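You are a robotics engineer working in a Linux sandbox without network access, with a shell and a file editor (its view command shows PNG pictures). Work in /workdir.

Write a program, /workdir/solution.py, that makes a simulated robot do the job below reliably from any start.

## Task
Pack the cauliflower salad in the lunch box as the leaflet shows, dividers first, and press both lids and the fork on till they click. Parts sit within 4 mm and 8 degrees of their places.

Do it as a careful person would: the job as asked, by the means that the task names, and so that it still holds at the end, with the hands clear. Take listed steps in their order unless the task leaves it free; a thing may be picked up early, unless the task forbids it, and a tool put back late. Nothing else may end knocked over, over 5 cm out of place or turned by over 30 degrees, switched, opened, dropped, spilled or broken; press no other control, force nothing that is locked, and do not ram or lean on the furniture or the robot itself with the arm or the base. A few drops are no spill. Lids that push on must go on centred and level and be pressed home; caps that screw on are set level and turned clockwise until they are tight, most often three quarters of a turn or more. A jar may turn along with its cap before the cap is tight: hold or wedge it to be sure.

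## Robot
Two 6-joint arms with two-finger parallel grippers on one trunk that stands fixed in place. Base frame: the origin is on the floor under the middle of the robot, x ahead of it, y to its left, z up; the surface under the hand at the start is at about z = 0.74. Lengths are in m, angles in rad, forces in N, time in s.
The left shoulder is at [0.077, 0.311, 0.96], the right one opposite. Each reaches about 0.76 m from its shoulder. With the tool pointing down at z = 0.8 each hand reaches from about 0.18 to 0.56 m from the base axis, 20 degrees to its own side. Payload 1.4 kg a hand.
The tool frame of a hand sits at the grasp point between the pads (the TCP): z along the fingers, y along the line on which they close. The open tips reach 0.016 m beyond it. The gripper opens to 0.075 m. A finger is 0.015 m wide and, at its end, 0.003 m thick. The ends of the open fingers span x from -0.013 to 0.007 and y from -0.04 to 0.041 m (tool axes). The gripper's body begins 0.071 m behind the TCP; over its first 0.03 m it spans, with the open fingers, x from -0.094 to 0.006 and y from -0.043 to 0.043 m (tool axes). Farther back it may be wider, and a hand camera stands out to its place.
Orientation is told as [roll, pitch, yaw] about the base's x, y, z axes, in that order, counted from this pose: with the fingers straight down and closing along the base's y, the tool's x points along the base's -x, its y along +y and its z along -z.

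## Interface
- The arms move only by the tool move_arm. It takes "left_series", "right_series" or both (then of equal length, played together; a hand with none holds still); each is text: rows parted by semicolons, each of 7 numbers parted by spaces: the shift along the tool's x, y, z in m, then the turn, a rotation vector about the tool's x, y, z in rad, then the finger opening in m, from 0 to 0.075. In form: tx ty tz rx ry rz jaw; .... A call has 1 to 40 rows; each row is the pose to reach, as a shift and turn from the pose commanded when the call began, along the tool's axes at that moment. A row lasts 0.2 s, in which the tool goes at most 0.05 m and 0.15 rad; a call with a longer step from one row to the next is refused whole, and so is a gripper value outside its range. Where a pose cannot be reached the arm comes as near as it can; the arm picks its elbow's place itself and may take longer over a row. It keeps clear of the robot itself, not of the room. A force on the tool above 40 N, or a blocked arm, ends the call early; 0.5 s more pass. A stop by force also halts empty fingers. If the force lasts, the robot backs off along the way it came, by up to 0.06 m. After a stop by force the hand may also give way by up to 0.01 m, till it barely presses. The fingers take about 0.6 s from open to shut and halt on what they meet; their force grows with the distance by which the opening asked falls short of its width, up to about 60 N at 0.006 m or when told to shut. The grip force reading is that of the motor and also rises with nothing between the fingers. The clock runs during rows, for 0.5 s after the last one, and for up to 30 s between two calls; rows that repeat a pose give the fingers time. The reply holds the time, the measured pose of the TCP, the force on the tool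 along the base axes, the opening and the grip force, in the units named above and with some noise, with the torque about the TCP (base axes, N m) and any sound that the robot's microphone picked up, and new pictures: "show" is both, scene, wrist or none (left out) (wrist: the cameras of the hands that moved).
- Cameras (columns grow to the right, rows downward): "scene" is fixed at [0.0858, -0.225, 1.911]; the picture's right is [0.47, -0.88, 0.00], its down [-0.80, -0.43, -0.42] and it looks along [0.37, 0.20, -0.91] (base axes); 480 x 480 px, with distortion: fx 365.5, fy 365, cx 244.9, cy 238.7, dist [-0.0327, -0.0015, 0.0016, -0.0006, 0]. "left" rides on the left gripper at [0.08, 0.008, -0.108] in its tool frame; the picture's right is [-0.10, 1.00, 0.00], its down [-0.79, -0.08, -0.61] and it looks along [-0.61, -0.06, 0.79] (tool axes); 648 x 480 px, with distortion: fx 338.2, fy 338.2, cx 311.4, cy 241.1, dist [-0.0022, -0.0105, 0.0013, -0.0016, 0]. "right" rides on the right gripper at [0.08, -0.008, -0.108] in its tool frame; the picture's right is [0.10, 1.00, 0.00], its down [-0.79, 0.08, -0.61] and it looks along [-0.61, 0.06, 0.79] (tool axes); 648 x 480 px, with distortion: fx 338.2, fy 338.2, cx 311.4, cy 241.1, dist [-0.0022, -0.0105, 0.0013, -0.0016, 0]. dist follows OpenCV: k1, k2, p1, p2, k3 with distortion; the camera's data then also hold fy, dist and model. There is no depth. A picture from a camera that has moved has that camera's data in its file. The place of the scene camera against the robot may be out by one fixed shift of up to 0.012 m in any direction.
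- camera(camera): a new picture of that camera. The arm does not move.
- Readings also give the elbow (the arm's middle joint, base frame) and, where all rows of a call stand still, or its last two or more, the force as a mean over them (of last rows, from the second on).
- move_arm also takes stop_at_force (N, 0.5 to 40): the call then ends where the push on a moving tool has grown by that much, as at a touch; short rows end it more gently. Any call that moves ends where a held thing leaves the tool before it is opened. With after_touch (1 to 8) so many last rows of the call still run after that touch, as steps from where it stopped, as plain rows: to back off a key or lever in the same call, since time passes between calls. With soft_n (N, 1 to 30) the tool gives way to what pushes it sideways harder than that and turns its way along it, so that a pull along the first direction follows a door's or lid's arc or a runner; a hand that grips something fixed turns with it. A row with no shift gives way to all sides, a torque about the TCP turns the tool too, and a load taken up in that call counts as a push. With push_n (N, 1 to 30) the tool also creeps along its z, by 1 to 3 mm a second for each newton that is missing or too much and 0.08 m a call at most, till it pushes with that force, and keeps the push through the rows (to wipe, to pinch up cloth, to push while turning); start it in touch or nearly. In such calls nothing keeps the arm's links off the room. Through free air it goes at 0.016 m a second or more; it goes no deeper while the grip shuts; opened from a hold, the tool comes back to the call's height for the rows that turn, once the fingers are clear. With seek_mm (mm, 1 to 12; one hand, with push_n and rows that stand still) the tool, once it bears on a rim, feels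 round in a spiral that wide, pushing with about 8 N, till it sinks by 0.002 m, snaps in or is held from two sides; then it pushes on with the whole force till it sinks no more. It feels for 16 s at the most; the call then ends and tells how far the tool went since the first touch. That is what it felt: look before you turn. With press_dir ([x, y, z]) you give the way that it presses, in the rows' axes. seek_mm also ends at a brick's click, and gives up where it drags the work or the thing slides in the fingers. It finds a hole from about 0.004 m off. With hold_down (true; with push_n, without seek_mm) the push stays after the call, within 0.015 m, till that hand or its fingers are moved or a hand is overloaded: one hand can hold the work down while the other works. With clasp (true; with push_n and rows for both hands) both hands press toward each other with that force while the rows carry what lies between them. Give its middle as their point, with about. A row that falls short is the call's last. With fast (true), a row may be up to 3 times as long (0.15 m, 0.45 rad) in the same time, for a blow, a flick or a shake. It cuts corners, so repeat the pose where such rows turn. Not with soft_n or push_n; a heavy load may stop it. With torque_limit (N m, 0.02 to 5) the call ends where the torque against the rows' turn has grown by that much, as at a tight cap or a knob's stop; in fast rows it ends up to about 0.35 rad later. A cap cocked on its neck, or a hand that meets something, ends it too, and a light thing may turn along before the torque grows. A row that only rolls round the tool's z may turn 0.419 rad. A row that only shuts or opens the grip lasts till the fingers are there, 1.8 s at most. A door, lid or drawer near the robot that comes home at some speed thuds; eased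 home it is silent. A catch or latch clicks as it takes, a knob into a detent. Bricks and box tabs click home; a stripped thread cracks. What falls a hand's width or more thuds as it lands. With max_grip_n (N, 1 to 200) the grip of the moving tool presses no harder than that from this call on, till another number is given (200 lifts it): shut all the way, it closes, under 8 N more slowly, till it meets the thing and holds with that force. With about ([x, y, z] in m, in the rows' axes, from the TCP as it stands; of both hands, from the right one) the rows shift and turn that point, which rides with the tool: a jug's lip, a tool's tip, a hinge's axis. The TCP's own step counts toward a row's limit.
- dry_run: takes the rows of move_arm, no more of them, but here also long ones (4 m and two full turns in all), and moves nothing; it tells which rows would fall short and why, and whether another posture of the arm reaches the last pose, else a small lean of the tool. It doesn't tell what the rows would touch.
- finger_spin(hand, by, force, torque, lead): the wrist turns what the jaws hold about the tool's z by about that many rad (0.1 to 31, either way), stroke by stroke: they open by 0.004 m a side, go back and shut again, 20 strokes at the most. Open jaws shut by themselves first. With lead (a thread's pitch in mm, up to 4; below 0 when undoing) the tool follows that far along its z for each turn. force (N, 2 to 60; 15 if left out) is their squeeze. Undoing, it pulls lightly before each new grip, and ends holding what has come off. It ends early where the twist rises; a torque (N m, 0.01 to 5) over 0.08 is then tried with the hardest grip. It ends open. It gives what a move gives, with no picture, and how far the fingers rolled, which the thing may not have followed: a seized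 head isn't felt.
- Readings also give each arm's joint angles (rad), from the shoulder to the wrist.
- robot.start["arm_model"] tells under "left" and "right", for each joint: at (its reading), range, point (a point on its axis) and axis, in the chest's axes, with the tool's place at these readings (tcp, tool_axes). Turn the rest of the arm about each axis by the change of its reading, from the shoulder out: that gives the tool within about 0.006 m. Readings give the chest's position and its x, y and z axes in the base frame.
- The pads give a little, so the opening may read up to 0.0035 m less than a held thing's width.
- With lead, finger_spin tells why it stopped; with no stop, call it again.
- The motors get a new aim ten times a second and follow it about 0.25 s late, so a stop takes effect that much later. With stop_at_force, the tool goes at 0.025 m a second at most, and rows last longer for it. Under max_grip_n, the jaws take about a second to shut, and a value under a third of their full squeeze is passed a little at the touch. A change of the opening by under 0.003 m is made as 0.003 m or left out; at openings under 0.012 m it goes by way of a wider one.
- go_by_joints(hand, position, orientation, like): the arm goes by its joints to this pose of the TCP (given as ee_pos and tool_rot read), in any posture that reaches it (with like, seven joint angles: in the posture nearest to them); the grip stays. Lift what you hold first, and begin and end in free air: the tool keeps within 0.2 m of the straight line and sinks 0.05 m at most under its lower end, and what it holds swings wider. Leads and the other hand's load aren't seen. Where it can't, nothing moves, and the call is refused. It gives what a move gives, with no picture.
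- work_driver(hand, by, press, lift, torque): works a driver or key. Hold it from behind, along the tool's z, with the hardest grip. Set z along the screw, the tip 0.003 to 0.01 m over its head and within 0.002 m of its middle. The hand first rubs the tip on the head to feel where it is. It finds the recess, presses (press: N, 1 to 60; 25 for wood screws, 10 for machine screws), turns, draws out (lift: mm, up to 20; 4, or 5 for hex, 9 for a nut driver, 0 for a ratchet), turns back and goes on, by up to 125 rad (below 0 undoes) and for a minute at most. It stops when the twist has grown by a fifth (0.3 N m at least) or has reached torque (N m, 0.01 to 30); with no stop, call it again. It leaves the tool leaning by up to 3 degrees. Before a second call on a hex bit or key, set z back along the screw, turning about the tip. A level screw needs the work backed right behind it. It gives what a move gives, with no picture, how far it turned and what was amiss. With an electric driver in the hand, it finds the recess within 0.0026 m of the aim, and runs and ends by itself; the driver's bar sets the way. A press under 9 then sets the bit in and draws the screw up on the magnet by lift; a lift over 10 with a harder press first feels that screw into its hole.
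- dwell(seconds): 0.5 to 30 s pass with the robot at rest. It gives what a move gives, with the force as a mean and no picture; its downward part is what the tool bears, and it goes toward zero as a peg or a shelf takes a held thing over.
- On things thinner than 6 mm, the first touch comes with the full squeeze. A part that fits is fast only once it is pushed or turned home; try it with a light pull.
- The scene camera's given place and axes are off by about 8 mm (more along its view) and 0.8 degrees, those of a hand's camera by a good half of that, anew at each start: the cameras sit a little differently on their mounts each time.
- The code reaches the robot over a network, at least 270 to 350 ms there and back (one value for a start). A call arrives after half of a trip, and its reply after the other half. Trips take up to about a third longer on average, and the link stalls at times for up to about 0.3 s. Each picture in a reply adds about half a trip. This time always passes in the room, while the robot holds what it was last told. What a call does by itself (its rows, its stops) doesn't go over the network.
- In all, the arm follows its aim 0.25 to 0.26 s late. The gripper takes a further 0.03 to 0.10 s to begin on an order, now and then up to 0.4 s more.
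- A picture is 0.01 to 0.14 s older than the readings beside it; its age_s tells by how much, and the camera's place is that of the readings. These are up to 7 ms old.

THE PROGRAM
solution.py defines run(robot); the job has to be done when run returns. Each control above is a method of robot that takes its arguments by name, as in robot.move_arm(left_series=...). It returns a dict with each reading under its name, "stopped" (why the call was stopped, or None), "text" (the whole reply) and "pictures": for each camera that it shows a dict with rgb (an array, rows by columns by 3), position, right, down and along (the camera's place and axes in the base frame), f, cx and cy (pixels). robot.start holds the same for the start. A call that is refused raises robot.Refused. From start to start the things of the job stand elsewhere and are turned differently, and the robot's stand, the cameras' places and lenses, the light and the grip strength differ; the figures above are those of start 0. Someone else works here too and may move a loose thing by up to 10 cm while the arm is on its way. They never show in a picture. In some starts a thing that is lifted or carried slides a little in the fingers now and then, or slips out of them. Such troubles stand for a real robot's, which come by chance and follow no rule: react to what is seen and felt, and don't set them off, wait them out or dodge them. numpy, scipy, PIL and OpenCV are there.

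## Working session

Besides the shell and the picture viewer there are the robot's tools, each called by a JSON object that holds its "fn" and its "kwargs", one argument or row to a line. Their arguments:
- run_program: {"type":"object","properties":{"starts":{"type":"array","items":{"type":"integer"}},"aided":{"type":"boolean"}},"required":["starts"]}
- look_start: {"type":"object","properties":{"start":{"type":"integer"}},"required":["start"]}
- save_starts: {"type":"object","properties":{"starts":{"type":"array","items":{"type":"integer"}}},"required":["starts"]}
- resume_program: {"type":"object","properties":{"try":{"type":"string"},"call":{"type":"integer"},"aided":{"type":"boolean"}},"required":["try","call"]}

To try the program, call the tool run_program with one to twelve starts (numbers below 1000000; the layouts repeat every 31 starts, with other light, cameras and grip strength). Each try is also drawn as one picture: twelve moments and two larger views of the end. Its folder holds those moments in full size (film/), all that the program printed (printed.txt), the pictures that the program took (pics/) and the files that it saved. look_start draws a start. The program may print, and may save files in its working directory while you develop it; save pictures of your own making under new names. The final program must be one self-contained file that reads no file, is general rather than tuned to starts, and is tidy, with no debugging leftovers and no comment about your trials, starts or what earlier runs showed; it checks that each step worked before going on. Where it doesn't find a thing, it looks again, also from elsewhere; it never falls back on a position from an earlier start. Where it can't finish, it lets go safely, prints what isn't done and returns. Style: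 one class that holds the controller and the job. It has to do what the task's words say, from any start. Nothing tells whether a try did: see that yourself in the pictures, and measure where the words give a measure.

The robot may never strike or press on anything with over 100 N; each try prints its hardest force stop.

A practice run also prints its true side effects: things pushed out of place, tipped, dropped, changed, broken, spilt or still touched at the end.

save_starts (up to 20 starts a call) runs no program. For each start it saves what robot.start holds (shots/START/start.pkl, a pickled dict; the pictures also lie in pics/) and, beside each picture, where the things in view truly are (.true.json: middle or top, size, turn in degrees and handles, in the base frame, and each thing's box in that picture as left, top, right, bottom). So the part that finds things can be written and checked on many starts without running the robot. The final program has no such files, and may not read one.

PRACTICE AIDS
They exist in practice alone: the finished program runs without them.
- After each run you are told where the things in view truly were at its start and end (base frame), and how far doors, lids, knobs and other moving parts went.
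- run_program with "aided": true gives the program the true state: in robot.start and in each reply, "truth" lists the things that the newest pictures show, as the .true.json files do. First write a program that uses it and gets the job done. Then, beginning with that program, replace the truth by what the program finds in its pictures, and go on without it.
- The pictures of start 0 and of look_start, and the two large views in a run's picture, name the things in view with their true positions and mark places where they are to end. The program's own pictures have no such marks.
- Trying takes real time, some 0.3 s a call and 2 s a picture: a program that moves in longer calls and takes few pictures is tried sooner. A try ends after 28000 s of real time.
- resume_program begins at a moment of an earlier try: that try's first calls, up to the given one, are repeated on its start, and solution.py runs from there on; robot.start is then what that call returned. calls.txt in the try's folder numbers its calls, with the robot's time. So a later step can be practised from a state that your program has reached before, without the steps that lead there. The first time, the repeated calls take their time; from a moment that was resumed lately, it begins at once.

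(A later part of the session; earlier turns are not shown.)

{"fn": "run_program", "kwargs": {
  "starts": [171,162,47,65,156,160],
  "aided": true
}}

```text
start 171: the program ran to its end; ended at 727 s after 310 calls; force stops 0; side effects: none; picture: runs/052_start171/film.png
truly, at the start (base frame, m): lunch box middle [0.583, -0.034, 0.765], turned -87.0 degrees; divider middle [0.477, -0.309, 0.767], turned -78.0 degrees; divider middle [0.52, -0.299, 0.767], turned -78.0 degrees; raw floret middle [0.494, 0.479, 0.757], turned -144.0 degrees; raw floret middle [0.708, 0.233, 0.765], turned -11.0 degrees; raw floret middle [0.724, 0.383, 0.765], turned 4.0 degrees; raw floret middle [0.437, 0.087, 0.757], turned 60.0 degrees; raw floret middle [0.648, 0.307, 0.765], turned 98.0 degrees; raw floret middle [0.552, 0.294, 0.765], turned 163.0 degrees; cucumber chunk middle [0.57, 0.134, 0.752], turned -22.0 degrees; cucumber chunk middle [0.515, 0.409, 0.756], turned 178.0 degrees; cucumber chunk middle [0.653, 0.129, 0.752], turned -10.0 degrees; sweet corn cup middle [0.486, 0.183, 0.759], turned -87.0 degrees; dressing pot middle [0.446, 0.262, 0.758], turned 18.0 degrees; dressing pot lid middle [0.44, 0.386, 0.746], turned 124.0 degrees; lunch box lid middle [0.673, -0.415, 0.754], turned -89.0 degrees
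truly, at the end (base frame, m): lunch box middle [0.581, -0.001, 0.765], turned -88.0 degrees; divider middle [0.583, -0.046, 0.766], turned 2.0 degrees; divider middle [0.581, 0.01, 0.766], turned 2.0 degrees; raw floret middle [0.494, 0.479, 0.757], turned -144.0 degrees; raw floret middle [0.708, 0.233, 0.765], turned -11.0 degrees; raw floret middle [0.724, 0.383, 0.765], turned 4.0 degrees; raw floret middle [0.437, 0.087, 0.757], turned 60.0 degrees; raw floret middle [0.648, 0.307, 0.765], turned 98.0 degrees; raw floret middle [0.552, 0.294, 0.765], turned 163.0 degrees; cucumber chunk middle [0.571, 0.138, 0.752], turned -20.0 degrees; cucumber chunk middle [0.515, 0.409, 0.756], turned 178.0 degrees; cucumber chunk middle [0.656, 0.141, 0.752], turned -6.0 degrees; sweet corn cup middle [0.486, 0.183, 0.759], turned -87.0 degrees; dressing pot middle [0.446, 0.262, 0.758], turned 18.0 degrees; dressing pot lid middle [0.44, 0.386, 0.746], turned 124.0 degrees; lunch box lid middle [0.673, -0.415, 0.754], turned -89.0 degrees
, -0.0] e[-0.8, -0.5, 6.1] t0/3
220   SLOT from 58.0 to 47.0 el-0.59 F [-3.0, -2.0, 4.0]
222   grip sc0.86 seen0.40 w 2.1 d [-0.2, 0.1, 0.6] [-0.0, -0.4, -0.0] e[-0.7, 0.5, 5.5] t0/3
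225   grip sc0.88 seen0.39 w 2.1 d [-0.2, 0.0, 0.2] [0.0, -0.2, -0.0] e[-1.3, -0.7, 3.5] t1/2
230   grip sc0.88 seen0.39 w 2.1 d [-0.0, -0.1, 0.1] [0.0, -0.0, 0.0] e[-0.9, 0.2, 5.1] t1/2
235   SLOT from 56.3 to 50.4 el-0.65 F [-8.0, -4.0, 3.0]
237   grip sc0.88 seen0.39 w 2.1 d [-0.1, -0.0, 0.1] [0.0, -0.1, 0.0] e[-0.3, 0.8, 5.4] t0/2
239   grip sc0.88 seen0.39 w 2.1 d [-0.0, -0.0, -0.0] [0.0, -0.0, 0.0] e[-1.7, 0.0, 3.8] t1/1
244   grip sc0.88 seen0.39 w 2.1 d [-0.1, 0.0, 0.0] [-0.0, -0.1, -0.0] e[-1.4, -0.2, 4.0] t1/2
248   SLOT from 56.7 to 50.8 el-0.64 F [-7.0, -4.0, 4.0]
250   grip sc0.90 seen0.39 w 2.1 d [0.3, -0.0, -0.3] [-0.0, 0.3, 0.0] e[-0.5, 0.4, 4.7] t0/2
255   grip sc0.91 seen0.39 w 2.1 d [0.0, 0.0, -0.0] [-0.0, 0.0, -0.0] e[-0.9, 0.3, 4.9] t1/2
260   grip sc0.91 seen0.39 w 2.1 d [0.0, 0.0, -0.0] [-0.0, 0.0, -0.0] e[-1.7, 0.0, 4.5] t1/2
262   SLOT from 53.9 to 53.4 el-0.65 F [-8.0, -4.0, 5.0]
264   grip sc0.88 seen0.39 w 2.1 d [-0.2, 0.0, 0.2] [0.0, -0.2, 0.0] e[-0.5, 0.5, 5.0] t0/3
265   SLOT from 55.2 to 49.1 el-0.70 F [-10.0, -6.0, 3.0]
267   grip sc0.91 seen0.40 w 2.1 d [0.1, -0.0, -0.1] [0.0, 0.0, 0.0] e[-0.0, 1.3, 4.7] t1/4
269   grip sc0.91 seen0.39 w 2.1 d [-0.0, 0.0, 0.1] [-0.0, -0.0, -0.0] e[-1.5, -0.2, 3.8] t1/1
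270   SLOT from 56.2 to 49.3 el-0.66 F [-2.0, -1.0, 4.0]
271   PUT FAILED
272 STRAIGHTEN
280   down [3.8, 0.8, 6.1] [0.1, -0.4, 0.1] att [0.0, 31.0, -1.0] F [-4.0, -0.0, 7.0]
283   straightened True
285   grip sc0.67 seen0.37 w 2.1 d [-2.9, 0.2, -0.7] [-0.0, 0.8, -0.0] e[-1.2, 1.4, -0.2] t0/2
289   grip sc0.87 seen0.34 w 2.1 d [-2.0, -0.1, -1.0] [0.1, 0.7, 0.0] e[-1.6, -0.2, 0.3] t1/1
294   grip sc0.85 seen0.34 w 2.1 d [-0.5, -0.0, 0.1] [0.1, -0.5, -0.0] e[-0.9, 0.3, 2.5] t2/1
295   SLOT from 62.0 to 46.2 el-0.57 F [-8.0, -5.0, 3.0]
297   grip sc0.90 seen0.34 w 2.1 d [-0.5, -0.0, 0.2] [0.1, -0.6, -0.0] e[-0.6, 1.1, 1.7] t2/1
302   down [-0.1, 0.3, 4.0] [0.2, 0.1, 0.3] att [2.0, 31.0, -0.0] F [1.0, 1.0, 2.0]
302   SLOT from 64.6 to 4.0 el-0.54 F [1.0, 1.0, 2.0]
306   let go est[1.2, 1.2, 1.5] t0 F [2.0, 1.0, 2.0]
309   confirm divider 1 sc0.99 seen0.79 d [-0.1, -0.1, -0.0] est[-0.1, -0.0, -0.0] t0 TRUE[0.5, 0.7, 0.0] t0
309 DONE divider
Not done: floret, cucumber chunk, corn cup, dressing pot, dressing pot lid, lunch box lid, fork
310 END 716 38

start 162: the program ran to its end; ended at 413 s after 161 calls; force stops 0; side effects: none; picture: runs/052_start162/film.png
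truly, at the start (base frame, m): lunch box middle [0.553, 0.072, 0.765], turned -90.0 degrees; divider middle [0.412, -0.215, 0.767], turned -103.0 degrees; divider middle [0.455, -0.224, 0.767], turned -103.0 degrees; raw floret middle [0.522, 0.484, 0.765], turned -90.0 degrees; raw floret middle [0.704, 0.39, 0.765], turned 101.0 degrees; raw floret middle [0.673, 0.483, 0.765], turned 4.0 degrees; raw floret middle [0.442, 0.569, 0.757], turned 85.0 degrees; raw floret middle [0.591, 0.583, 0.757], turned -68.0 degrees; raw floret middle [0.48, 0.232, 0.757], turned -24.0 degrees; cucumber chunk middle [0.497, 0.418, 0.76], turned -10.0 degrees; cucumber chunk middle [0.462, 0.502, 0.752], turned 157.0 degrees; cucumber chunk middle [0.593, 0.255, 0.752], turned -61.0 degrees; sweet corn cup middle [0.402, 0.234, 0.759], turned 11.0 degrees; dressing pot middle [0.423, 0.397, 0.758], turned 93.0 degrees; dressing pot lid middle [0.362, 0.516, 0.746], turned -149.0 degrees; lunch box lid middle [0.642, -0.276, 0.754], turned -89.0 degrees
truly, at the end (base frame, m): lunch box middle [0.566, 0.072, 0.765], turned -86.0 degrees; divider middle [0.568, 0.026, 0.766], turned -176.0 degrees; divider middle [0.565, 0.083, 0.766], turned -176.0 degrees; raw floret middle [0.522, 0.484, 0.765], turned -90.0 degrees; raw floret middle [0.704, 0.39, 0.765], turned 101.0 degrees; raw floret middle [0.673, 0.483, 0.765], turned 4.0 degrees; raw floret middle [0.442, 0.569, 0.757], turned 85.0 degrees; raw floret middle [0.591, 0.583, 0.757], turned -68.0 degrees; raw floret middle [0.48, 0.232, 0.757], turned -24.0 degrees; cucumber chunk middle [0.497, 0.418, 0.76], turned -10.0 degrees; cucumber chunk middle [0.462, 0.502, 0.752], turned 157.0 degrees; cucumber chunk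 middle [0.593, 0.255, 0.752], turned -61.0 degrees; sweet corn cup middle [0.402, 0.234, 0.759], turned 11.0 degrees; dressing pot middle [0.423, 0.397, 0.758], turned 93.0 degrees; dressing pot lid middle [0.362, 0.516, 0.746], turned -149.0 degrees; lunch box lid middle [0.642, -0.276, 0.754], turned -89.0 degrees
53 SURVEY
72   missing [] unsure ['floret']
72 PICK divider [ 0.457 -0.225] right cost2.2 direct
74   confirm divider 1 sc1.00 seen0.91 d [0.2, -1.0, -0.1] e[2.0, -1.7, 0.5] t0/0
84   down [0.3, 0.1, -1.2] [1.4, 0.6, 0.3] att [78.0, 37.0, 0.0] F [-1.0, 1.0, 2.0]
88   grip sc0.94 seen0.33 w 2.0 d [0.6, -0.1, 0.3] [-0.0, -0.3, -0.0] e[0.1, 1.0, 0.5] t0/1
94   grip sc0.97 seen0.32 w 2.0 d [0.1, -0.0, 0.2] [0.0, 0.1, 0.0] e[1.0, -0.2, -0.3] t0/1
99   grip sc0.97 seen0.32 w 2.0 d [-0.1, 0.0, -0.0] [-0.0, -0.1, -0.0] e[1.5, -0.5, 1.2] t1/2
101   grip sc0.97 seen0.32 w 2.0 d [-0.0, 0.0, 0.0] [-0.0, -0.0, 0.0] e[1.4, -0.6, 0.9] t1/1
105   down [-0.5, -1.1, 1.1] [0.0, -0.0, 0.1] att [0.0, 38.0, -0.0] F [1.0, 1.0, 2.0]
105   SLOT from 62.1 to 1.1 el-0.58 F [1.0, 1.0, 2.0]
105   let go est[-0.5, -1.0, 1.1] t0 F [1.0, 1.0, 2.0]
108   confirm divider 1 sc1.00 seen0.77 d [-0.8, -0.6, -0.2] est[-0.8, -0.6, -0.2] t0 TRUE[-1.0, -0.3, 0.0] t0
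108 PICK divider [ 0.414 -0.215] right cost0.5 direct
110   confirm divider 1 sc1.00 seen0.83 d [1.0, 0.4, 0.0] e[1.8, 0.2, 0.8] t0/0
119   down [1.1, 0.2, 0.8] [1.3, 0.4, 0.2] att [78.0, 30.0, 0.0] F [-0.0, 0.0, 3.0]
123   grip sc0.92 seen0.42 w 2.0 d [1.1, -0.0, 0.5] [-0.0, -0.3, 0.0] e[2.1, 0.7, -0.3] t0/1
129   grip sc0.92 seen0.42 w 2.0 d [0.0, -0.0, 0.1] [-0.0, 0.0, 0.0] e[2.9, -0.3, 1.8] t0/1
131   grip sc0.92 seen0.42 w 2.0 d [0.0, -0.0, -0.0] [0.0, 0.0, 0.0] e[2.9, 0.0, 1.6] t0/1
133 *** SPOIL 1.0 33.5 [3. 5. 8.]
135   grip sc0.92 seen0.42 w 2.0 d [0.0, 0.0, 0.1] [-0.0, -0.0, -0.0] e[3.3, -0.5, 1.3] t6/6
135   box sh0.39 seen0.68 d [10.0, -1.2, 0.8] 1.7 z 2.1 e [-0.3, -0.3]
140   SLOT from 53.4 to 41.4 el-0.58 F [-8.0, -7.0, 5.0]
142   grip sc0.92 seen0.42 w 2.0 d [0.0, 0.0, 0.0] [-0.0, 0.1, 0.0] e[2.5, -0.1, -0.5] t1/2
147   grip sc0.92 seen0.42 w 2.0 d [-0.0, -0.0, 0.0] [0.0, -0.0, 0.0] e[2.4, -0.8, -1.0] t1/1
150   grip sc0.92 seen0.42 w 2.0 d [0.0, 0.0, 0.0] [-0.0, 0.1, 0.0] e[2.8, -0.2, -0.4] t1/1
157   down [0.3, 0.6, -1.5] [0.2, -0.1, 0.1] att [4.0, 31.0, -0.0] F [2.0, 2.0, 5.0]
157   SLOT from 56.2 to -1.5 el-0.59 F [2.0, 2.0, 5.0]
157   let go est[0.4, -0.8, -1.5] t0 F [2.0, 2.0, 5.0]
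160   confirm divider 1 sc1.00 seen0.75 d [-1.5, -0.3, -0.2] est[-1.5, -0.2, -0.2] t0 TRUE[-1.1, -0.3, 0.0] t0
160 DONE divider
Not done: floret, cucumber chunk, corn cup, dressing pot, dressing pot lid, lunch box lid, fork
161 END 359 33

start 47: the program ran to its end; ended at 420 s after 161 calls; force stops 0; side effects: none; picture: runs/052_start47/film.png
truly, at the start (base frame, m): lunch box middle [0.583, -0.034, 0.765], turned -87.0 degrees; divider middle [0.477, -0.309, 0.767], turned -78.0 degrees; divider middle [0.52, -0.3, 0.767], turned -78.0 degrees; raw floret middle [0.494, 0.479, 0.757], turned -144.0 degrees; raw floret middle [0.708, 0.232, 0.765], turned -12.0 degrees; raw floret middle [0.724, 0.383, 0.765], turned 4.0 degrees; raw floret middle [0.437, 0.086, 0.757], turned 60.0 degrees; raw floret middle [0.648, 0.307, 0.765], turned 98.0 degrees; raw floret middle [0.552, 0.294, 0.765], turned 163.0 degrees; cucumber chunk middle [0.57, 0.134, 0.752], turned -22.0 degrees; cucumber chunk middle [0.515, 0.409, 0.756], turned 178.0 degrees; cucumber chunk middle [0.653, 0.129, 0.752], turned -10.0 degrees; sweet corn cup middle [0.486, 0.182, 0.759], turned -87.0 degrees; dressing pot middle [0.446, 0.262, 0.758], turned 18.0 degrees; dressing pot lid middle [0.44, 0.386, 0.746], turned 124.0 degrees; lunch box lid middle [0.673, -0.415, 0.754], turned -89.0 degrees
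truly, at the end (base frame, m): lunch box middle [0.594, -0.03, 0.765], turned -85.0 degrees; divider middle [0.598, -0.076, 0.766], turned 5.0 degrees; divider middle [0.593, -0.02, 0.766], turned 5.0 degrees; raw floret middle [0.494, 0.479, 0.757], turned -144.0 degrees; raw floret middle [0.708, 0.232, 0.765], turned -12.0 degrees; raw floret middle [0.724, 0.383, 0.765], turned 4.0 degrees; raw floret middle [0.437, 0.086, 0.757], turned 60.0 degrees; raw floret middle [0.648, 0.307, 0.765], turned 98.0 degrees; raw floret middle [0.552, 0.294, 0.765], turned 163.0 degrees; cucumber chunk middle [0.57, 0.134, 0.752], turned -22.0 degrees; cucumber chunk middle [0.515, 0.409, 0.756], turned 178.0 degrees; cucumber chunk middle [0.653, 0.129, 0.752], turned -10.0 degrees; sweet corn cup middle [0.486, 0.182, 0.759], turned -87.0 degrees; dressing pot middle [0.446, 0.262, 0.758], turned 18.0 degrees; dressing pot lid middle [0.44, 0.386, 0.746], turned 124.0 degrees; lunch box lid middle [0.673, -0.415, 0.754], turned -89.0 degrees
55 SURVEY
74   missing [] unsure ['cucumber chunk', 'floret', 'floret', 'cucumber chunk']
74 PICK divider [ 0.525 -0.3  ] right cost0.9 direct
76   confirm divider 1 sc1.00 seen0.96 d [-3.6, -3.4, 0.4] e[1.2, -3.0, -2.1] t0/0
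86   down [1.0, -0.7, 1.3] [1.2, -0.3, 0.1] att [-77.0, 30.0, -0.0] F [0.0, 1.0, 2.0]
90   grip sc0.87 seen0.35 w 2.0 d [0.7, 0.1, -0.4] [0.1, -0.0, 0.1] e[2.6, 2.3, -2.8] t0/1
92   grip sc0.89 seen0.35 w 2.0 d [0.2, -0.1, -0.2] [0.0, 0.1, 0.0] e[0.7, 2.2, -3.3] t0/0
97   grip sc0.87 seen0.35 w 2.0 d [-0.2, 0.0, 0.1] [0.0, -0.2, -0.0] e[1.0, 1.7, -3.5] t1/2
101   grip sc0.89 seen0.35 w 2.0 d [0.2, -0.0, -0.3] [-0.0, 0.1, -0.0] e[0.5, 1.1, -3.3] t1/2
102   SLOT from 59.6 to 44.5 el-0.79 F [-10.0, -7.0, 6.0]
104   grip sc0.87 seen0.35 w 2.0 d [-0.1, -0.0, -0.0] [0.0, -0.0, 0.0] e[1.8, 2.7, -2.8] t1/1
109   grip sc0.87 seen0.35 w 2.0 d [-0.0, -0.0, -0.0] [0.0, -0.1, 0.0] e[0.8, 2.0, -3.6] t0/1
112   down [-1.6, 0.1, -0.5] [-0.3, -0.2, -0.1] att [3.0, 28.0, -0.0] F [1.0, 0.0, 4.0]
112   SLOT from 54.7 to -0.5 el-0.71 F [1.0, 0.0, 4.0]
112   let go est[-1.5, 0.1, -0.4] t0 F [1.0, 0.0, 4.0]
115   confirm divider 1 sc0.98 seen0.79 d [-0.3, -1.0, -0.1] est[-0.4, -1.0, -0.1] t0 TRUE[-0.4, -0.2, 0.0] t0
115 PICK divider [ 0.479 -0.311] right cost0.5 direct
117   confirm divider 1 sc1.00 seen0.85 d [1.1, -0.7, 0.2] e[1.7, -2.6, 0.6] t0/0
124   down [0.8, -0.1, 0.9] [-0.1, -0.9, -0.1] att [-77.0, 30.0, -0.0] F [-1.0, 0.0, 2.0]
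128   grip sc0.89 seen0.41 w 2.0 d [0.7, -0.0, 0.2] [0.1, -0.4, 0.1] e[1.2, 2.1, -1.2] t0/1
131   grip sc0.89 seen0.41 w 2.0 d [-0.1, -0.0, 0.1] [0.0, -0.1, 0.0] e[-0.7, 1.1, -2.5] t0/1
133   grip sc0.92 seen0.41 w 2.0 d [-0.1, 0.0, 0.2] [-0.0, -0.2, 0.0] e[0.7, 1.0, -2.3] t1/1
137   grip sc0.92 seen0.41 w 2.0 d [-0.1, -0.0, 0.0] [0.0, -0.1, 0.0] e[1.6, 1.4, 0.4] t1/2
141 *** SPOIL 1.0 35.4 [-2. -0.  7.]
143   grip sc0.92 seen0.41 w 2.0 d [-0.1, 0.0, -0.1] [0.0, -0.2, -0.0] e[1.4, 2.0, -1.7] t5/5
148   grip sc0.88 seen0.42 w 2.0 d [2.0, -0.2, -0.2] [0.0, 0.2, 0.1] e[-0.5, 0.8, 2.0] t1/1
153   down [3.8, 2.1, 5.4] [-0.2, -1.3, -0.4] att [6.0, 29.0, -0.0] F [-12.0, -5.0, 2.0]
153   SLOT from 59.2 to 5.4 el-0.64 F [-12.0, -5.0, 2.0]
157   let go est[3.4, 1.2, 5.3] t1 F [-1.0, 0.0, 4.0]
160   confirm divider 1 sc0.98 seen0.79 d [-0.3, -0.0, -0.0] est[-0.3, 0.0, -0.0] t0 TRUE[-0.2, -0.4, 0.0] t0
160 DONE divider
Not done: floret, cucumber chunk, corn cup, dressing pot, dressing pot lid, lunch box lid, fork
161 END 352 33

start 65: the program ran to its end; ended at 444 s after 170 calls; force stops 0; side effects: none; picture: runs/052_start65/film.png
truly, at the start (base frame, m): lunch box middle [0.439, -0.107, 0.765], turned -96.0 degrees; divider middle [0.311, -0.358, 0.767], turned -91.0 degrees; divider middle [0.355, -0.358, 0.767], turned -91.0 degrees; raw floret middle [0.422, 0.333, 0.765], turned -90.0 degrees; raw floret middle [0.476, 0.169, 0.765], turned 92.0 degrees; raw floret middle [0.574, 0.333, 0.765], turned 4.0 degrees; raw floret middle [0.595, 0.216, 0.765], turned 97.0 degrees; raw floret middle [0.498, 0.257, 0.765], turned 98.0 degrees; raw floret middle [0.48, 0.073, 0.757], turned -132.0 degrees; cucumber chunk middle [0.297, 0.024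, 0.752], turned -170.0 degrees; cucumber chunk middle [0.329, 0.419, 0.752], turned -144.0 degrees; cucumber chunk middle [0.545, 0.421, 0.752], turned -3.0 degrees; sweet corn cup middle [0.309, 0.114, 0.759], turned -125.0 degrees; dressing pot middle [0.318, 0.207, 0.758], turned -103.0 degrees; dressing pot lid middle [0.319, 0.282, 0.746], turned 93.0 degrees; lunch box lid middle [0.522, -0.444, 0.754], turned -92.0 degrees
truly, at the end (base frame, m): lunch box middle [0.434, -0.116, 0.765], turned -96.0 degrees; divider middle [0.429, -0.162, 0.766], turned 174.0 degrees; divider middle [0.435, -0.105, 0.766], turned 174.0 degrees; raw floret middle [0.422, 0.333, 0.765], turned -90.0 degrees; raw floret middle [0.476, 0.169, 0.765], turned 92.0 degrees; raw floret middle [0.574, 0.333, 0.765], turned 4.0 degrees; raw floret middle [0.595, 0.216, 0.765], turned 97.0 degrees; raw floret middle [0.498, 0.257, 0.765], turned 98.0 degrees; raw floret middle [0.48, 0.073, 0.757], turned -132.0 degrees; cucumber chunk middle [0.297, 0.024, 0.752], turned -170.0 degrees; cucumber chunk middle [0.329, 0.419, 0.752], turned -144.0 degrees; cucumber chunk middle [0.545, 0.421, 0.752], turned -3.0 degrees; sweet corn cup middle [0.309, 0.114, 0.759], turned -125.0 degrees; dressing pot middle [0.318, 0.207, 0.758], turned -103.0 degrees; dressing pot lid middle [0.319, 0.282, 0.746], turned 93.0 degrees; lunch box lid middle [0.522, -0.444, 0.754], turned -92.0 degrees
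own [0.8, -0.1, 0.2] [0.7, 0.0, 0.1] att [89.0, -0.0, 0.0] F [1.0, 0.0, 3.0]
89   grip sc0.90 seen0.40 w 2.2 d [0.1, 0.1, 0.4] [-0.1, -0.0, 0.1] e[0.2, -0.1, -0.4] t0/0
92   grip sc0.90 seen0.41 w 2.2 d [-0.1, 0.0, 0.4] [-0.1, -0.3, 0.0] e[-0.2, 0.1, -1.1] t0/0
97   grip sc0.83 seen0.41 w 2.2 d [-0.2, 0.0, -0.2] [0.0, -1.5, 0.0] e[-0.1, 0.6, -0.7] t3/1
100   down [-1.6, -0.5, 0.8] [-0.4, 0.2, -0.0] att [-6.0, -1.0, -0.0] F [-1.0, -0.0, 4.0]
100   SLOT from 55.2 to 0.8 el-0.22 F [-1.0, -0.0, 4.0]
100   let go est[-1.6, -0.8, 0.7] t0 F [-1.0, -0.0, 4.0]
103   confirm divider 1 sc0.98 seen0.81 d [0.9, -0.7, -0.2] est[1.0, -0.6, -0.2] t0 TRUE[-0.2, -0.2, 0.0] t0
103 PICK divider [ 0.311 -0.36 ] right cost0.0 direct
105   confirm divider 1 sc0.99 seen1.00 d [0.3, 2.6, 0.1] e[0.5, 1.1, 0.2] t0/0
115   down [-0.3, -0.2, -0.9] [1.1, 0.3, -0.1] att [89.0, -0.0, 0.0] F [0.0, -0.0, 3.0]
119   grip sc0.91 seen0.41 w 2.2 d [1.6, 0.1, 0.2] [-0.0, 0.0, 0.1] e[-0.1, 0.7, -0.6] t0/0
124   grip sc0.87 seen0.41 w 2.2 d [-0.0, 0.0, 0.2] [-0.0, -0.3, 0.0] e[0.6, 0.7, -0.7] t0/0
127   grip sc0.83 seen0.41 w 2.2 d [-0.2, 0.1, -0.2] [0.0, -1.3, 0.0] e[-0.2, 0.3, -0.2] t2/1
129 *** SPOIL 1.0 30.4 [-3.  0. 10.]
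131   grip sc0.72 seen0.41 w 2.2 d [-1.1, -0.2, 1.5] [-0.1, -1.5, -0.2] e[-2.7, 0.2, -3.6] t1/9
136   grip sc0.72 seen0.41 w 2.2 d [-0.0, 0.2, 0.7] [-0.1, -0.0, -0.1] e[-2.1, 0.2, -4.3] t1/9
138   grip sc0.71 seen0.41 w 2.2 d [0.0, 0.1, 0.2] [-0.0, 0.1, -0.1] e[-2.3, 0.4, -4.3] t1/9
141   down [-3.7, -1.2, 24.1] [0.4, 1.3, -0.1] att [-6.0, -2.0, -0.0] F [7.0, 2.0, 11.0]
141   SLOT from 56.3 to 24.1 el-0.09 F [7.0, 2.0, 11.0]
142   PUT FAILED
143 STRAIGHTEN
151   down [0.1, -0.2, 3.8] [-0.5, -0.1, -0.3] att [90.0, -2.0, -0.0] F [1.0, 2.0, 5.0]
155   straightened True
157   grip sc0.93 seen0.42 w 2.0 d [1.8, 0.1, -1.2] [0.2, -0.3, 0.1] e[-0.1, -0.6, 1.8] t0/1
159   grip sc0.93 seen0.42 w 2.0 d [-0.1, -0.2, -0.5] [0.1, -0.2, 0.1] e[-0.3, -0.1, 1.6] t0/1
161   grip sc0.93 seen0.41 w 2.0 d [-0.0, -0.1, -0.3] [0.1, -0.1, 0.1] e[-0.3, 0.5, 3.1] t1/2
166   down [-2.4, -0.9, 2.1] [-0.3, 0.5, -0.1] att [-6.0, -3.0, -0.0] F [-2.0, -0.0, 5.0]
166   SLOT from 57.3 to 2.1 el-0.06 F [-2.0, -0.0, 5.0]
166   let go est[-2.4, -1.2, 2.0] t0 F [-2.0, -0.0, 5.0]
169   confirm divider 1 sc0.98 seen0.81 d [0.6, -0.3, -0.2] est[0.6, -0.2, -0.2] t0 TRUE[-0.1, -0.5, 0.0] t0
169 DONE divider
Not done: floret, cucumber chunk, corn cup, dressing pot, dressing pot lid, lunch box lid, fork
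170 END 409 33

start 156: the program ran to its end; ended at 463 s after 185 calls; force stops 0; side effects: none; picture: runs/052_start156/film.png
truly, at the start (base frame, m): lunch box middle [0.491, 0.037, 0.765], turned -94.0 degrees; divider middle [0.343, -0.198, 0.767], turned -93.0 degrees; divider middle [0.387, -0.2, 0.767], turned -93.0 degrees; raw floret middle [0.518, 0.527, 0.757], turned 27.0 degrees; raw floret middle [0.518, 0.353, 0.765], turned 53.0 degrees; raw floret middle [0.624, 0.433, 0.765], turned 4.0 degrees; raw floret middle [0.36, 0.514, 0.757], turned -110.0 degrees; raw floret middle [0.635, 0.512, 0.757], turned -32.0 degrees; raw floret middle [0.655, 0.352, 0.765], turned 83.0 degrees; cucumber chunk middle [0.442, 0.527, 0.752], turned -43.0 degrees; cucumber chunk middle [0.452, 0.258, 0.76], turned 40.0 degrees; cucumber chunk middle [0.54, 0.277, 0.76], turned -5.0 degrees; sweet corn cup middle [0.332, 0.197, 0.759], turned -136.0 degrees; dressing pot middle [0.344, 0.301, 0.758], turned -79.0 degrees; dressing pot lid middle [0.358, 0.427, 0.746], turned -38.0 degrees; lunch box lid middle [0.552, -0.372, 0.754], turned -89.0 degrees
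truly, at the end (base frame, m): lunch box middle [0.49, 0.034, 0.765], turned -93.0 degrees; divider middle [0.488, -0.012, 0.766], turned 177.0 degrees; divider middle [0.489, 0.044, 0.766], turned 177.0 degrees; raw floret middle [0.518, 0.527, 0.757], turned 27.0 degrees; raw floret middle [0.518, 0.353, 0.765], turned 53.0 degrees; raw floret middle [0.624, 0.433, 0.765], turned 4.0 degrees; raw floret middle [0.36, 0.514, 0.757], turned -110.0 degrees; raw floret middle [0.635, 0.512, 0.757], turned -32.0 degrees; raw floret middle [0.655, 0.352, 0.765], turned 83.0 degrees; cucumber chunk middle [0.442, 0.527, 0.752], turned -43.0 degrees; cucumber chunk middle [0.452, 0.258, 0.76], turned 40.0 degrees; cucumber chunk middle [0.54, 0.277, 0.76], turned -5.0 degrees; sweet corn cup middle [0.332, 0.197, 0.759], turned -136.0 degrees; dressing pot middle [0.344, 0.301, 0.758], turned -79.0 degrees; dressing pot lid middle [0.358, 0.427, 0.746], turned -38.0 degrees; lunch box lid middle [0.552, -0.372, 0.754], turned -89.0 degrees
.0] e[0.5, -0.6, -0.2] t1/2
107   down [-0.3, -1.5, -0.4] [0.0, -0.2, -0.3] att [-4.0, 22.0, -0.0] F [3.0, 3.0, 4.0]
107   SLOT from 59.7 to -0.4 el-0.57 F [3.0, 3.0, 4.0]
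107   let go est[-0.1, -1.7, -0.3] t0 F [3.0, 3.0, 4.0]
110   confirm divider 1 sc0.97 seen0.78 d [-0.7, -0.9, -0.1] est[-0.6, -0.9, -0.1] t0 TRUE[-0.7, -1.3, 0.0] t0
110 PICK divider [ 0.344 -0.199] right cost0.0 direct
112   confirm divider 1 sc1.00 seen0.85 d [1.2, -1.0, -0.0] e[0.6, -1.3, 0.3] t0/0
122   down [0.5, 0.9, 0.3] [0.1, -0.0, 0.2] att [89.0, 15.0, 0.0] F [-0.0, 0.0, 3.0]
126   grip sc0.89 seen0.40 w 2.2 d [0.1, -0.0, -0.2] [0.0, -0.1, 0.1] e[1.0, -0.1, -0.1] t0/0
130   grip sc0.89 seen0.40 w 2.2 d [0.0, -0.0, -0.2] [0.0, -0.0, 0.0] e[0.8, -1.2, -0.5] t0/1
132   grip sc0.89 seen0.40 w 2.2 d [-0.0, -0.0, -0.1] [-0.0, -0.0, 0.0] e[0.5, -1.1, -0.3] t1/1
135   grip sc0.89 seen0.40 w 2.2 d [-0.0, -0.0, -0.1] [-0.0, -0.0, 0.0] e[0.5, -0.6, 0.5] t1/1
137 *** SPOIL -1.0 38.7 [ 3.  1. 13.]
139   grip sc0.89 seen0.40 w 2.0 d [0.7, 0.0, -1.2] [0.1, 0.6, -0.0] e[0.4, 1.3, 2.0] t0/7
144   grip sc0.89 seen0.40 w 2.0 d [0.5, -0.0, -0.9] [0.1, 0.7, -0.0] e[1.3, -1.6, 2.2] t1/5
149   grip sc0.89 seen0.40 w 2.0 d [0.4, -0.0, -0.5] [0.0, 0.5, -0.0] e[0.3, -2.0, 3.6] t1/4
150   SLOT from 59.3 to 47.9 el-0.54 F [-6.0, -3.0, 6.0]
152   grip sc0.89 seen0.40 w 2.0 d [0.3, -0.0, -0.3] [-0.0, 0.4, -0.0] e[0.1, -1.3, 3.4] t0/5
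155   grip sc0.88 seen0.39 w 2.0 d [0.2, 0.0, -0.3] [-0.0, 0.4, -0.0] e[0.5, -1.9, 2.8] t1/3
158   down [3.0, 0.4, 22.9] [0.1, -0.4, -0.4] att [-4.0, 17.0, 0.0] F [-0.0, 1.0, 3.0]
158   SLOT from 58.0 to 22.9 el-0.46 F [-0.0, 1.0, 3.0]
159   PUT FAILED
160 STRAIGHTEN
167   down [-0.0, 0.6, 7.3] [0.3, 0.5, 0.0] att [90.0, 17.0, 0.0] F [-3.0, -3.0, 6.0]
170   straightened True
172   grip sc0.76 seen0.39 w 2.2 d [-2.1, 0.0, 1.2] [-0.3, 0.2, -0.1] e[-1.5, -1.0, -1.4] t0/1
175   grip sc0.88 seen0.37 w 2.2 d [-2.0, 0.1, 0.5] [-0.1, 0.1, 0.1] e[-0.2, -1.1, -0.8] t0/1
178   grip sc0.88 seen0.38 w 2.2 d [-0.2, 0.0, 0.6] [-0.1, -0.2, 0.1] e[0.9, -0.6, -0.5] t1/2
181   down [-0.7, -0.3, 1.3] [0.1, 0.3, 0.2] att [-3.0, 17.0, 0.0] F [0.0, -0.0, 2.0]
181   SLOT from 56.3 to 1.3 el-0.38 F [0.0, -0.0, 2.0]
181   let go est[-0.7, -0.3, 1.2] t0 F [0.0, -0.0, 2.0]
184   confirm divider 1 sc1.00 seen0.76 d [-0.5, 0.4, -0.1] est[-0.6, 0.4, -0.1] t0 TRUE[0.6, -0.3, 0.0] t0
184 DONE divider
Not done: floret, cucumber chunk, corn cup, dressing pot, dressing pot lid, lunch box lid, fork
185 END 419 33

start 160: the program ran to its end; ended at 476 s after 184 calls; force stops 0; side effects: none; picture: runs/052_start160/film.png
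truly, at the start (base frame, m): lunch box middle [0.445, -0.113, 0.765], turned -89.0 degrees; divider middle [0.304, -0.335, 0.767], turned -80.0 degrees; divider middle [0.347, -0.328, 0.767], turned -80.0 degrees; raw floret middle [0.434, 0.432, 0.757], turned -111.0 degrees; raw floret middle [0.485, 0.097, 0.757], turned -22.0 degrees; raw floret middle [0.567, 0.428, 0.757], turned -31.0 degrees; raw floret middle [0.585, 0.348, 0.765], turned 93.0 degrees; raw floret middle [0.498, 0.257, 0.765], turned 98.0 degrees; raw floret middle [0.605, 0.267, 0.765], turned -140.0 degrees; cucumber chunk middle [0.401, 0.219, 0.76], turned -81.0 degrees; cucumber chunk middle [0.32, 0.434, 0.752], turned -177.0 degrees; cucumber chunk middle [0.4, 0.064, 0.752], turned 63.0 degrees; sweet corn cup middle [0.309, 0.003, 0.759], turned -121.0 degrees; dressing pot middle [0.318, 0.221, 0.758], turned -123.0 degrees; dressing pot lid middle [0.323, 0.321, 0.746], turned -53.0 degrees; lunch box lid middle [0.51, -0.488, 0.754], turned 80.0 degrees
truly, at the end (base frame, m): lunch box middle [0.444, -0.119, 0.765], turned -88.0 degrees; divider middle [0.446, -0.165, 0.766], turned -178.0 degrees; divider middle [0.444, -0.108, 0.766], turned -178.0 degrees; raw floret middle [0.485, 0.097, 0.757], turned -22.0 degrees; raw floret middle [0.567, 0.428, 0.757], turned -31.0 degrees; raw floret middle [0.585, 0.348, 0.765], turned 93.0 degrees; raw floret middle [0.498, 0.257, 0.765], turned 98.0 degrees; raw floret middle [0.605, 0.267, 0.765], turned -140.0 degrees; cucumber chunk middle [0.401, 0.219, 0.76], turned -81.0 degrees; cucumber chunk middle [0.32, 0.434, 0.752], turned -177.0 degrees; cucumber chunk middle [0.4, 0.064, 0.752], turned 63.0 degrees; sweet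 corn cup middle [0.309, 0.003, 0.759], turned -121.0 degrees; dressing pot middle [0.318, 0.221, 0.758], turned -123.0 degrees; dressing pot lid middle [0.323, 0.321, 0.746], turned -53.0 degrees; lunch box lid middle [0.51, -0.488, 0.754], turned 80.0 degrees; picnic fork middle [0.308, -0.16, 0.746], turned -99.0 degrees
rip sc0.90 seen0.41 w 2.0 d [0.3, -0.0, 0.0] [-0.1, 1.4, 0.0] e[0.1, -0.3, 3.9] t1/1
97   grip sc0.91 seen0.41 w 2.0 d [-0.0, -0.0, 0.1] [-0.0, 0.0, 0.0] e[-0.1, 0.6, 3.0] t2/2
102   down [-0.2, -0.4, 2.3] [0.2, 0.2, -0.1] att [1.0, 3.0, -0.0] F [-0.0, -1.0, 5.0]
102   SLOT from 57.3 to 2.3 el-0.14 F [-0.0, -1.0, 5.0]
102   let go est[-0.3, -0.4, 2.3] t0 F [-0.0, -1.0, 5.0]
105   confirm divider 1 sc0.99 seen0.79 d [-0.1, -0.4, -0.0] est[-0.1, -0.4, -0.0] t0 TRUE[0.2, -0.3, 0.0] t0
105 PICK divider [ 0.304 -0.337] right cost0.0 direct
107   confirm divider 1 sc0.98 seen1.00 d [-0.6, 0.3, -0.3] e[-0.0, -1.3, 1.5] t0/0
115   down [-0.7, 1.1, -1.0] [-0.4, 0.8, -0.5] att [98.0, -0.0, 0.0] F [-0.0, -0.0, 3.0]
119   grip sc0.92 seen0.40 w 2.1 d [-0.1, 0.0, 0.3] [-0.1, -0.0, 0.0] e[-0.8, 0.0, 1.2] t0/0
123   grip sc0.92 seen0.40 w 2.1 d [-0.2, 0.0, 0.2] [-0.1, -0.1, 0.0] e[0.1, 0.7, 1.1] t0/0
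125   grip sc0.92 seen0.40 w 2.1 d [0.1, -0.0, 0.1] [-0.0, 0.1, 0.0] e[-0.4, 0.9, 1.0] t1/1
127   grip sc0.90 seen0.40 w 2.1 d [0.0, 0.0, -0.0] [-0.0, 0.0, 0.0] e[0.7, 0.8, 0.8] t1/2
129 *** SPOIL 1.0 31.5 [-3. -0. 12.]
131   grip sc0.67 seen0.41 w 2.2 d [1.6, -0.1, 1.1] [-0.1, 0.4, -0.2] e[-4.2, 0.2, -1.7] t0/9
135   grip sc0.62 seen0.41 w 2.2 d [0.1, 0.1, 0.4] [-0.1, 0.2, -0.1] e[-3.2, -0.3, -1.9] t2/11
139   grip sc0.64 seen0.41 w 2.2 d [-0.2, 0.1, 0.2] [-0.0, -0.2, -0.1] e[-3.3, 0.3, -3.0] t2/11
142   down [-4.6, -1.5, 28.2] [0.1, 1.6, -0.1] att [2.0, -0.0, -0.0] F [6.0, 2.0, 13.0]
142   SLOT from 60.1 to 28.2 el-0.15 F [6.0, 2.0, 13.0]
143   PUT FAILED
144 STRAIGHTEN
156   down [-0.2, -0.5, 7.6] [-0.5, -0.7, 0.2] att [90.0, -0.0, -0.0] F [3.0, 8.0, 8.0]
161   straightened True
163   grip sc0.78 seen0.41 w 2.2 d [0.9, 0.3, -1.6] [0.3, -0.7, 0.2] e[-0.7, -0.5, -1.9] t0/2
166   grip sc0.91 seen0.41 w 2.2 d [0.1, -0.0, -1.4] [0.2, -0.1, 0.1] e[0.0, 0.4, 0.0] t0/1
171   grip sc0.92 seen0.41 w 2.2 d [0.0, -0.2, -1.1] [0.2, -0.1, 0.0] e[-0.0, 0.1, 1.3] t2/2
176   grip sc0.92 seen0.41 w 2.2 d [0.1, -0.1, -0.8] [0.1, -0.0, 0.0] e[0.3, 0.0, 2.1] t2/3
180   down [-2.0, -0.5, 1.4] [-0.8, 0.3, 0.1] att [2.0, -0.0, -0.0] F [-1.0, -0.0, 4.0]
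180   SLOT from 60.9 to 1.4 el-0.11 F [-1.0, -0.0, 4.0]
180   let go est[-2.1, -0.7, 1.3] t0 F [-1.0, -0.0, 4.0]
183   confirm divider 1 sc0.99 seen0.81 d [1.3, -0.2, -0.2] est[1.3, -0.2, -0.2] t0 TRUE[0.5, -0.3, 0.0] t0
183 DONE divider
Not done: floret, cucumber chunk, corn cup, dressing pot, dressing pot lid, lunch box lid, fork
184 END 438 31
```

```bash
cd /workdir/dev && grep -v "grip sc" ../runs/052_start171/printed.txt | cut -c1-130 | head -60; grep "grip sc" ../runs/052_start171/printed.txt | cut -c1-120 | head -30
```

```text
54 SURVEY
73   missing [] unsure ['cucumber chunk', 'floret']
73 PICK divider [ 0.523 -0.3  ] right cost0.9 direct
75   confirm divider 1 sc1.00 seen0.94 d [-1.8, -2.5, 0.2] e[1.2, -3.0, -1.6] t0/0
86   down [1.4, 0.5, 0.4] [-0.4, -0.3, -0.1] att [-77.0, 30.0, -0.0] F [0.0, 1.0, 2.0]
102   down [1.2, 1.5, 3.9] [0.4, -0.4, 0.2] att [3.0, 30.0, -0.0] F [2.0, 1.0, 2.0]
102   SLOT from 55.9 to 3.9 el-0.63 F [2.0, 1.0, 2.0]
105   let go est[-0.1, 0.6, 0.8] t0 F [-2.0, -1.0, 1.0]
108   confirm divider 1 sc0.98 seen0.79 d [-0.8, -0.9, -0.1] est[-0.9, -0.9, -0.1] t0 TRUE[0.6, -0.3, 0.0] t0
108 PICK divider [ 0.478 -0.31 ] right cost0.5 direct
110   confirm divider 1 sc0.99 seen0.85 d [-1.1, -0.8, 0.1] e[0.9, -1.5, -0.1] t0/0
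118   down [0.3, -0.7, -0.3] [1.2, -0.7, -0.0] att [-78.0, 30.0, -0.0] F [1.0, 0.0, 2.0]
131 *** SPOIL -1.0 31.8 [-2. -3.  8.]
139   down [2.2, 0.9, 34.7] [0.7, -0.7, 0.1] att [4.0, 30.0, -0.0] F [-2.0, -1.0, 10.0]
139   SLOT from 62.7 to 34.7 el-0.52 F [-2.0, -1.0, 10.0]
146   down [6.1, 1.5, 27.0] [0.3, -1.7, 0.1] att [4.0, 31.0, -0.0] F [-2.0, -2.0, 7.0]
146   SLOT from 62.6 to 27.0 el-0.45 F [-2.0, -2.0, 7.0]
147   PUT FAILED
148 STRAIGHTEN
153   HELD UP [8.1, 8.7, 55.2] F [0.0, -2.0, 13.0]
158   HELD UP [2.2, 8.4, 56.3] F [-2.0, -4.0, 15.0]
168   down [7.4, 1.3, 21.1] [0.4, -1.7, 0.0] att [1.0, 32.0, 0.0] F [-5.0, -1.0, 7.0]
176   down [5.6, 1.3, 19.5] [0.3, -1.0, 0.1] att [1.0, 32.0, 0.0] F [-3.0, -1.0, 6.0]
182   HELD UP [5.9, 8.4, 51.9] F [-1.0, -1.0, 12.0]
191   down [1.4, 0.6, 2.3] [1.1, -0.5, -0.3] att [91.0, 32.0, 0.0] F [3.0, -0.0, 5.0]
197   straightened True
199   box sh0.09 seen0.74 d [-2.7, 0.5, -0.1] 0.1 z -0.5 e [9.3, -27.5]
202   box sh0.16 seen0.82 d [-1.9, 4.0, -3.5] -0.7 z -3.9 e [10.1, -24.0]
220   SLOT from 58.0 to 47.0 el-0.59 F [-3.0, -2.0, 4.0]
235   SLOT from 56.3 to 50.4 el-0.65 F [-8.0, -4.0, 3.0]
248   SLOT from 56.7 to 50.8 el-0.64 F [-7.0, -4.0, 4.0]
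262   SLOT from 53.9 to 53.4 el-0.65 F [-8.0, -4.0, 5.0]
265   SLOT from 55.2 to 49.1 el-0.70 F [-10.0, -6.0, 3.0]
270   SLOT from 56.2 to 49.3 el-0.66 F [-2.0, -1.0, 4.0]
271   PUT FAILED
272 STRAIGHTEN
280   down [3.8, 0.8, 6.1] [0.1, -0.4, 0.1] att [0.0, 31.0, -1.0] F [-4.0, -0.0, 7.0]
283   straightened True
295   SLOT from 62.0 to 46.2 el-0.57 F [-8.0, -5.0, 3.0]
302   down [-0.1, 0.3, 4.0] [0.2, 0.1, 0.3] att [2.0, 31.0, -0.0] F [1.0, 1.0, 2.0]
302   SLOT from 64.6 to 4.0 el-0.54 F [1.0, 1.0, 2.0]
306   let go est[1.2, 1.2, 1.5] t0 F [2.0, 1.0, 2.0]
309   confirm divider 1 sc0.99 seen0.79 d [-0.1, -0.1, -0.0] est[-0.1, -0.0, -0.0] t0 TRUE[0.5, 0.7, 0.0] t0
309 DONE divider
Not done: floret, cucumber chunk, corn cup, dressing pot, dressing pot lid, lunch box lid, fork
310 END 716 38
90   grip sc0.88 seen0.35 w 2.1 d [0.1, 0.1, -0.3] [0.1, -0.1, 0.0] e[1.7, 1.4, -0.9] t0/0
93   grip sc0.88 seen0.35 w 2.1 d [-0.0, -0.1, -0.0] [0.0, -0.0, 0.0] e[1.4, 1.1, -1.6] t0/0
97   grip sc0.88 seen0.35 w 2.1 d [-0.1, -0.0, -0.1] [0.0, -0.1, 0.0] e[1.6, 0.5, -1.3] t1/1
122   grip sc0.90 seen0.41 w 2.1 d [-0.1, -0.0, 0.4] [0.1, -0.6, 0.1] e[1.6, 1.5, 0.2] t0/0
126   grip sc0.90 seen0.41 w 2.1 d [-0.0, -0.1, 0.1] [0.0, 0.0, 0.1] e[0.6, -0.1, -1.1] t0/0
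129   grip sc0.90 seen0.41 w 2.1 d [-0.0, -0.0, 0.0] [0.0, -0.0, 0.0] e[1.8, -0.1, 0.7] t1/1
133   grip sc0.66 seen0.41 w 2.1 d [-0.2, 0.2, -0.4] [0.1, 0.7, 0.2] e[4.8, 2.6, 1.8] t0/12
136   grip sc0.73 seen0.39 w 2.1 d [-1.9, -0.2, -0.8] [0.1, 1.4, 0.2] e[6.6, 1.3, 4.7] t0/11
141   grip sc0.75 seen0.39 w 2.1 d [0.1, -0.2, -0.2] [0.1, 0.7, 0.2] e[7.1, 0.8, 4.2] t0/12
143   grip sc0.79 seen0.38 w 2.1 d [0.8, -0.2, -0.5] [0.1, 0.8, 0.1] e[4.9, 0.1, 4.5] t0/10
199   grip sc0.83 seen0.40 w 2.1 d [1.2, -0.0, -0.6] [-0.1, -0.7, -0.2] e[1.3, 0.8, 0.7] t0/1
205   grip sc0.86 seen0.40 w 2.1 d [1.1, 0.0, -0.6] [-0.1, -0.2, -0.2] e[0.4, 1.0, 4.9] t1/5
211   grip sc0.88 seen0.39 w 2.1 d [0.2, 0.1, -0.6] [-0.1, 0.1, -0.1] e[-0.1, -0.8, 4.4] t0/5
213   grip sc0.88 seen0.39 w 2.1 d [0.3, 0.0, -0.6] [-0.1, 0.3, -0.1] e[-1.8, -0.9, 4.3] t1/3
215   grip sc0.89 seen0.39 w 2.1 d [0.5, -0.0, -0.6] [-0.0, 0.5, -0.0] e[-0.8, -0.5, 6.1] t0/3
222   grip sc0.86 seen0.40 w 2.1 d [-0.2, 0.1, 0.6] [-0.0, -0.4, -0.0] e[-0.7, 0.5, 5.5] t0/3
225   grip sc0.88 seen0.39 w 2.1 d [-0.2, 0.0, 0.2] [0.0, -0.2, -0.0] e[-1.3, -0.7, 3.5] t1/2
230   grip sc0.88 seen0.39 w 2.1 d [-0.0, -0.1, 0.1] [0.0, -0.0, 0.0] e[-0.9, 0.2, 5.1] t1/2
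237   grip sc0.88 seen0.39 w 2.1 d [-0.1, -0.0, 0.1] [0.0, -0.1, 0.0] e[-0.3, 0.8, 5.4] t0/2
239   grip sc0.88 seen0.39 w 2.1 d [-0.0, -0.0, -0.0] [0.0, -0.0, 0.0] e[-1.7, 0.0, 3.8] t1/1
244   grip sc0.88 seen0.39 w 2.1 d [-0.1, 0.0, 0.0] [-0.0, -0.1, -0.0] e[-1.4, -0.2, 4.0] t1/2
250   grip sc0.90 seen0.39 w 2.1 d [0.3, -0.0, -0.3] [-0.0, 0.3, 0.0] e[-0.5, 0.4, 4.7] t0/2
255   grip sc0.91 seen0.39 w 2.1 d [0.0, 0.0, -0.0] [-0.0, 0.0, -0.0] e[-0.9, 0.3, 4.9] t1/2
260   grip sc0.91 seen0.39 w 2.1 d [0.0, 0.0, -0.0] [-0.0, 0.0, -0.0] e[-1.7, 0.0, 4.5] t1/2
264   grip sc0.88 seen0.39 w 2.1 d [-0.2, 0.0, 0.2] [0.0, -0.2, 0.0] e[-0.5, 0.5, 5.0] t0/3
267   grip sc0.91 seen0.40 w 2.1 d [0.1, -0.0, -0.1] [0.0, 0.0, 0.0] e[-0.0, 1.3, 4.7] t1/4
269   grip sc0.91 seen0.39 w 2.1 d [-0.0, 0.0, 0.1] [-0.0, -0.0, -0.0] e[-1.5, -0.2, 3.8] t1/1
285   grip sc0.67 seen0.37 w 2.1 d [-2.9, 0.2, -0.7] [-0.0, 0.8, -0.0] e[-1.2, 1.4, -0.2] t0/2
289   grip sc0.87 seen0.34 w 2.1 d [-2.0, -0.1, -1.0] [0.1, 0.7, 0.0] e[-1.6, -0.2, 0.3] t1/1
294   grip sc0.85 seen0.34 w 2.1 d [-0.5, -0.0, 0.1] [0.1, -0.5, -0.0] e[-0.9, 0.3, 2.5] t2/1
```

```bash
cd /workdir/dev && ls ../runs/052_start171/ | head -30; ls ../runs/052_start171/pics | sed -n 40,80p | tr '\n' ' '; sed -n 145,156p ../runs/052_start171/calls.txt | cut -c1-150; sed -n 1,60p harness.py
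```

```text
calls.txt
ck108.pkl
ck73.pkl
film
film.png
log.pkl
pics
printed.txt
solution.py
views.pkl
050_left.png 053_left.json 053_left.png 056_left.json 056_left.png 059_left.json 059_left.png 062_left.json 062_left.png 064_left.json 064_left.png 067_left.json 067_left.png 069_left.json 069_left.png 072_left.json 072_left.png 074_left.json 074_left.png 077_left.json 077_left.png 079_left.json 079_left.png 081_left.json 081_left.png 084_left.json 084_left.png 086_left.json 086_left.png 090_right.json 090_right.png 092_right.json 092_right.png 094_right.json 094_right.png 096_right.json 096_right.png 099_right.json 099_right.png 116_right.json 116_right.png 145 387.8 s move_arm
146 389.6 s move_arm
147 392.6 s move_arm
148 392.9 s camera
149 400.4 s move_arm
150 402.7 s move_arm
151 404.9 s move_arm
152 407.1 s move_arm
153 409.1 s move_arm
154 411.3 s move_arm
155 413.3 s move_arm
156 415.6 s move_arm
"""Development only: records every call, and keeps checkpoints for resume_program."""
import pickle,sys,os,time,traceback,cv2,numpy as np
np.set_printoptions(precision=4,suppress=True,linewidth=170)
class Rec:
    def __init__(s,robot):
        s.r=robot;s.Refused=robot.Refused;s.start=robot.start;s.n=0;s.f=open('log.pkl','wb');s.truth=robot.start.get('truth');s.put('start',{},robot.start);s.last=robot.start
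    def put(s,name,kw,r):
        r=dict(r);r['pictures']={k:{**p,'rgb':cv2.imencode('.png',p['rgb'],[cv2.IMWRITE_PNG_COMPRESSION,1])[1]} for k,p in (r.get('pictures') or {}).items()}
        pickle.dump((name,kw,r),s.f);s.f.flush()
    def __getattr__(s,name):
        def call(**kw):
            r=getattr(s.r,name)(**kw);s.n+=1;s.put(name,kw,r);s.last=r
            if r.get('truth'): s.truth=r['truth']
            notes=[l for l in r['text'].split('\n') if l and not l.startswith(('left_','right_','chest','time','stops so','left joints allow','right joints allow'))]
            if notes and name!='camera': print('   !',s.n,name,notes)
            return r
        return call
def load(path):
    out=[]
    with open(path+'/log.pkl','rb') as f:
        while True:
            try: out.append(pickle.load(f))
            except EOFError: return out
def decode(r):
    r=dict(r);r['pictures']={k:{**p,'rgb':cv2.imdecode(p['rgb'],1)} for k,p in r['pictures'].items()};return r
class Replay:
    def __init__(s,path,at=0): s.L=load(path);s.start=decode(s.L[0][2]);s.n=at;s.Refused=KeyError;s.truth=None
    def __getattr__(s,name):
        def call(**kw):
            s.n+=1;assert s.L[s.n][0]==name,(s.n,name,s.L[s.n][0]);r=decode(s.L[s.n][2]);s.truth=r.get('truth') or s.truth;s.last=r;return r
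        return call
def sheet(ims,cols,path='/workdir/dev/a.png',flip=True):
    ims=[np.clip(i[::-1,::-1] if flip else i,0,255).astype(np.uint8) for i in ims];ims+=[ims[0]*0]*(-len(ims)%cols)
    cv2.imwrite(path,np.vstack([np.hstack(ims[r:r+cols]) for r in range(0,len(ims),cols)])[...,::-1])
```

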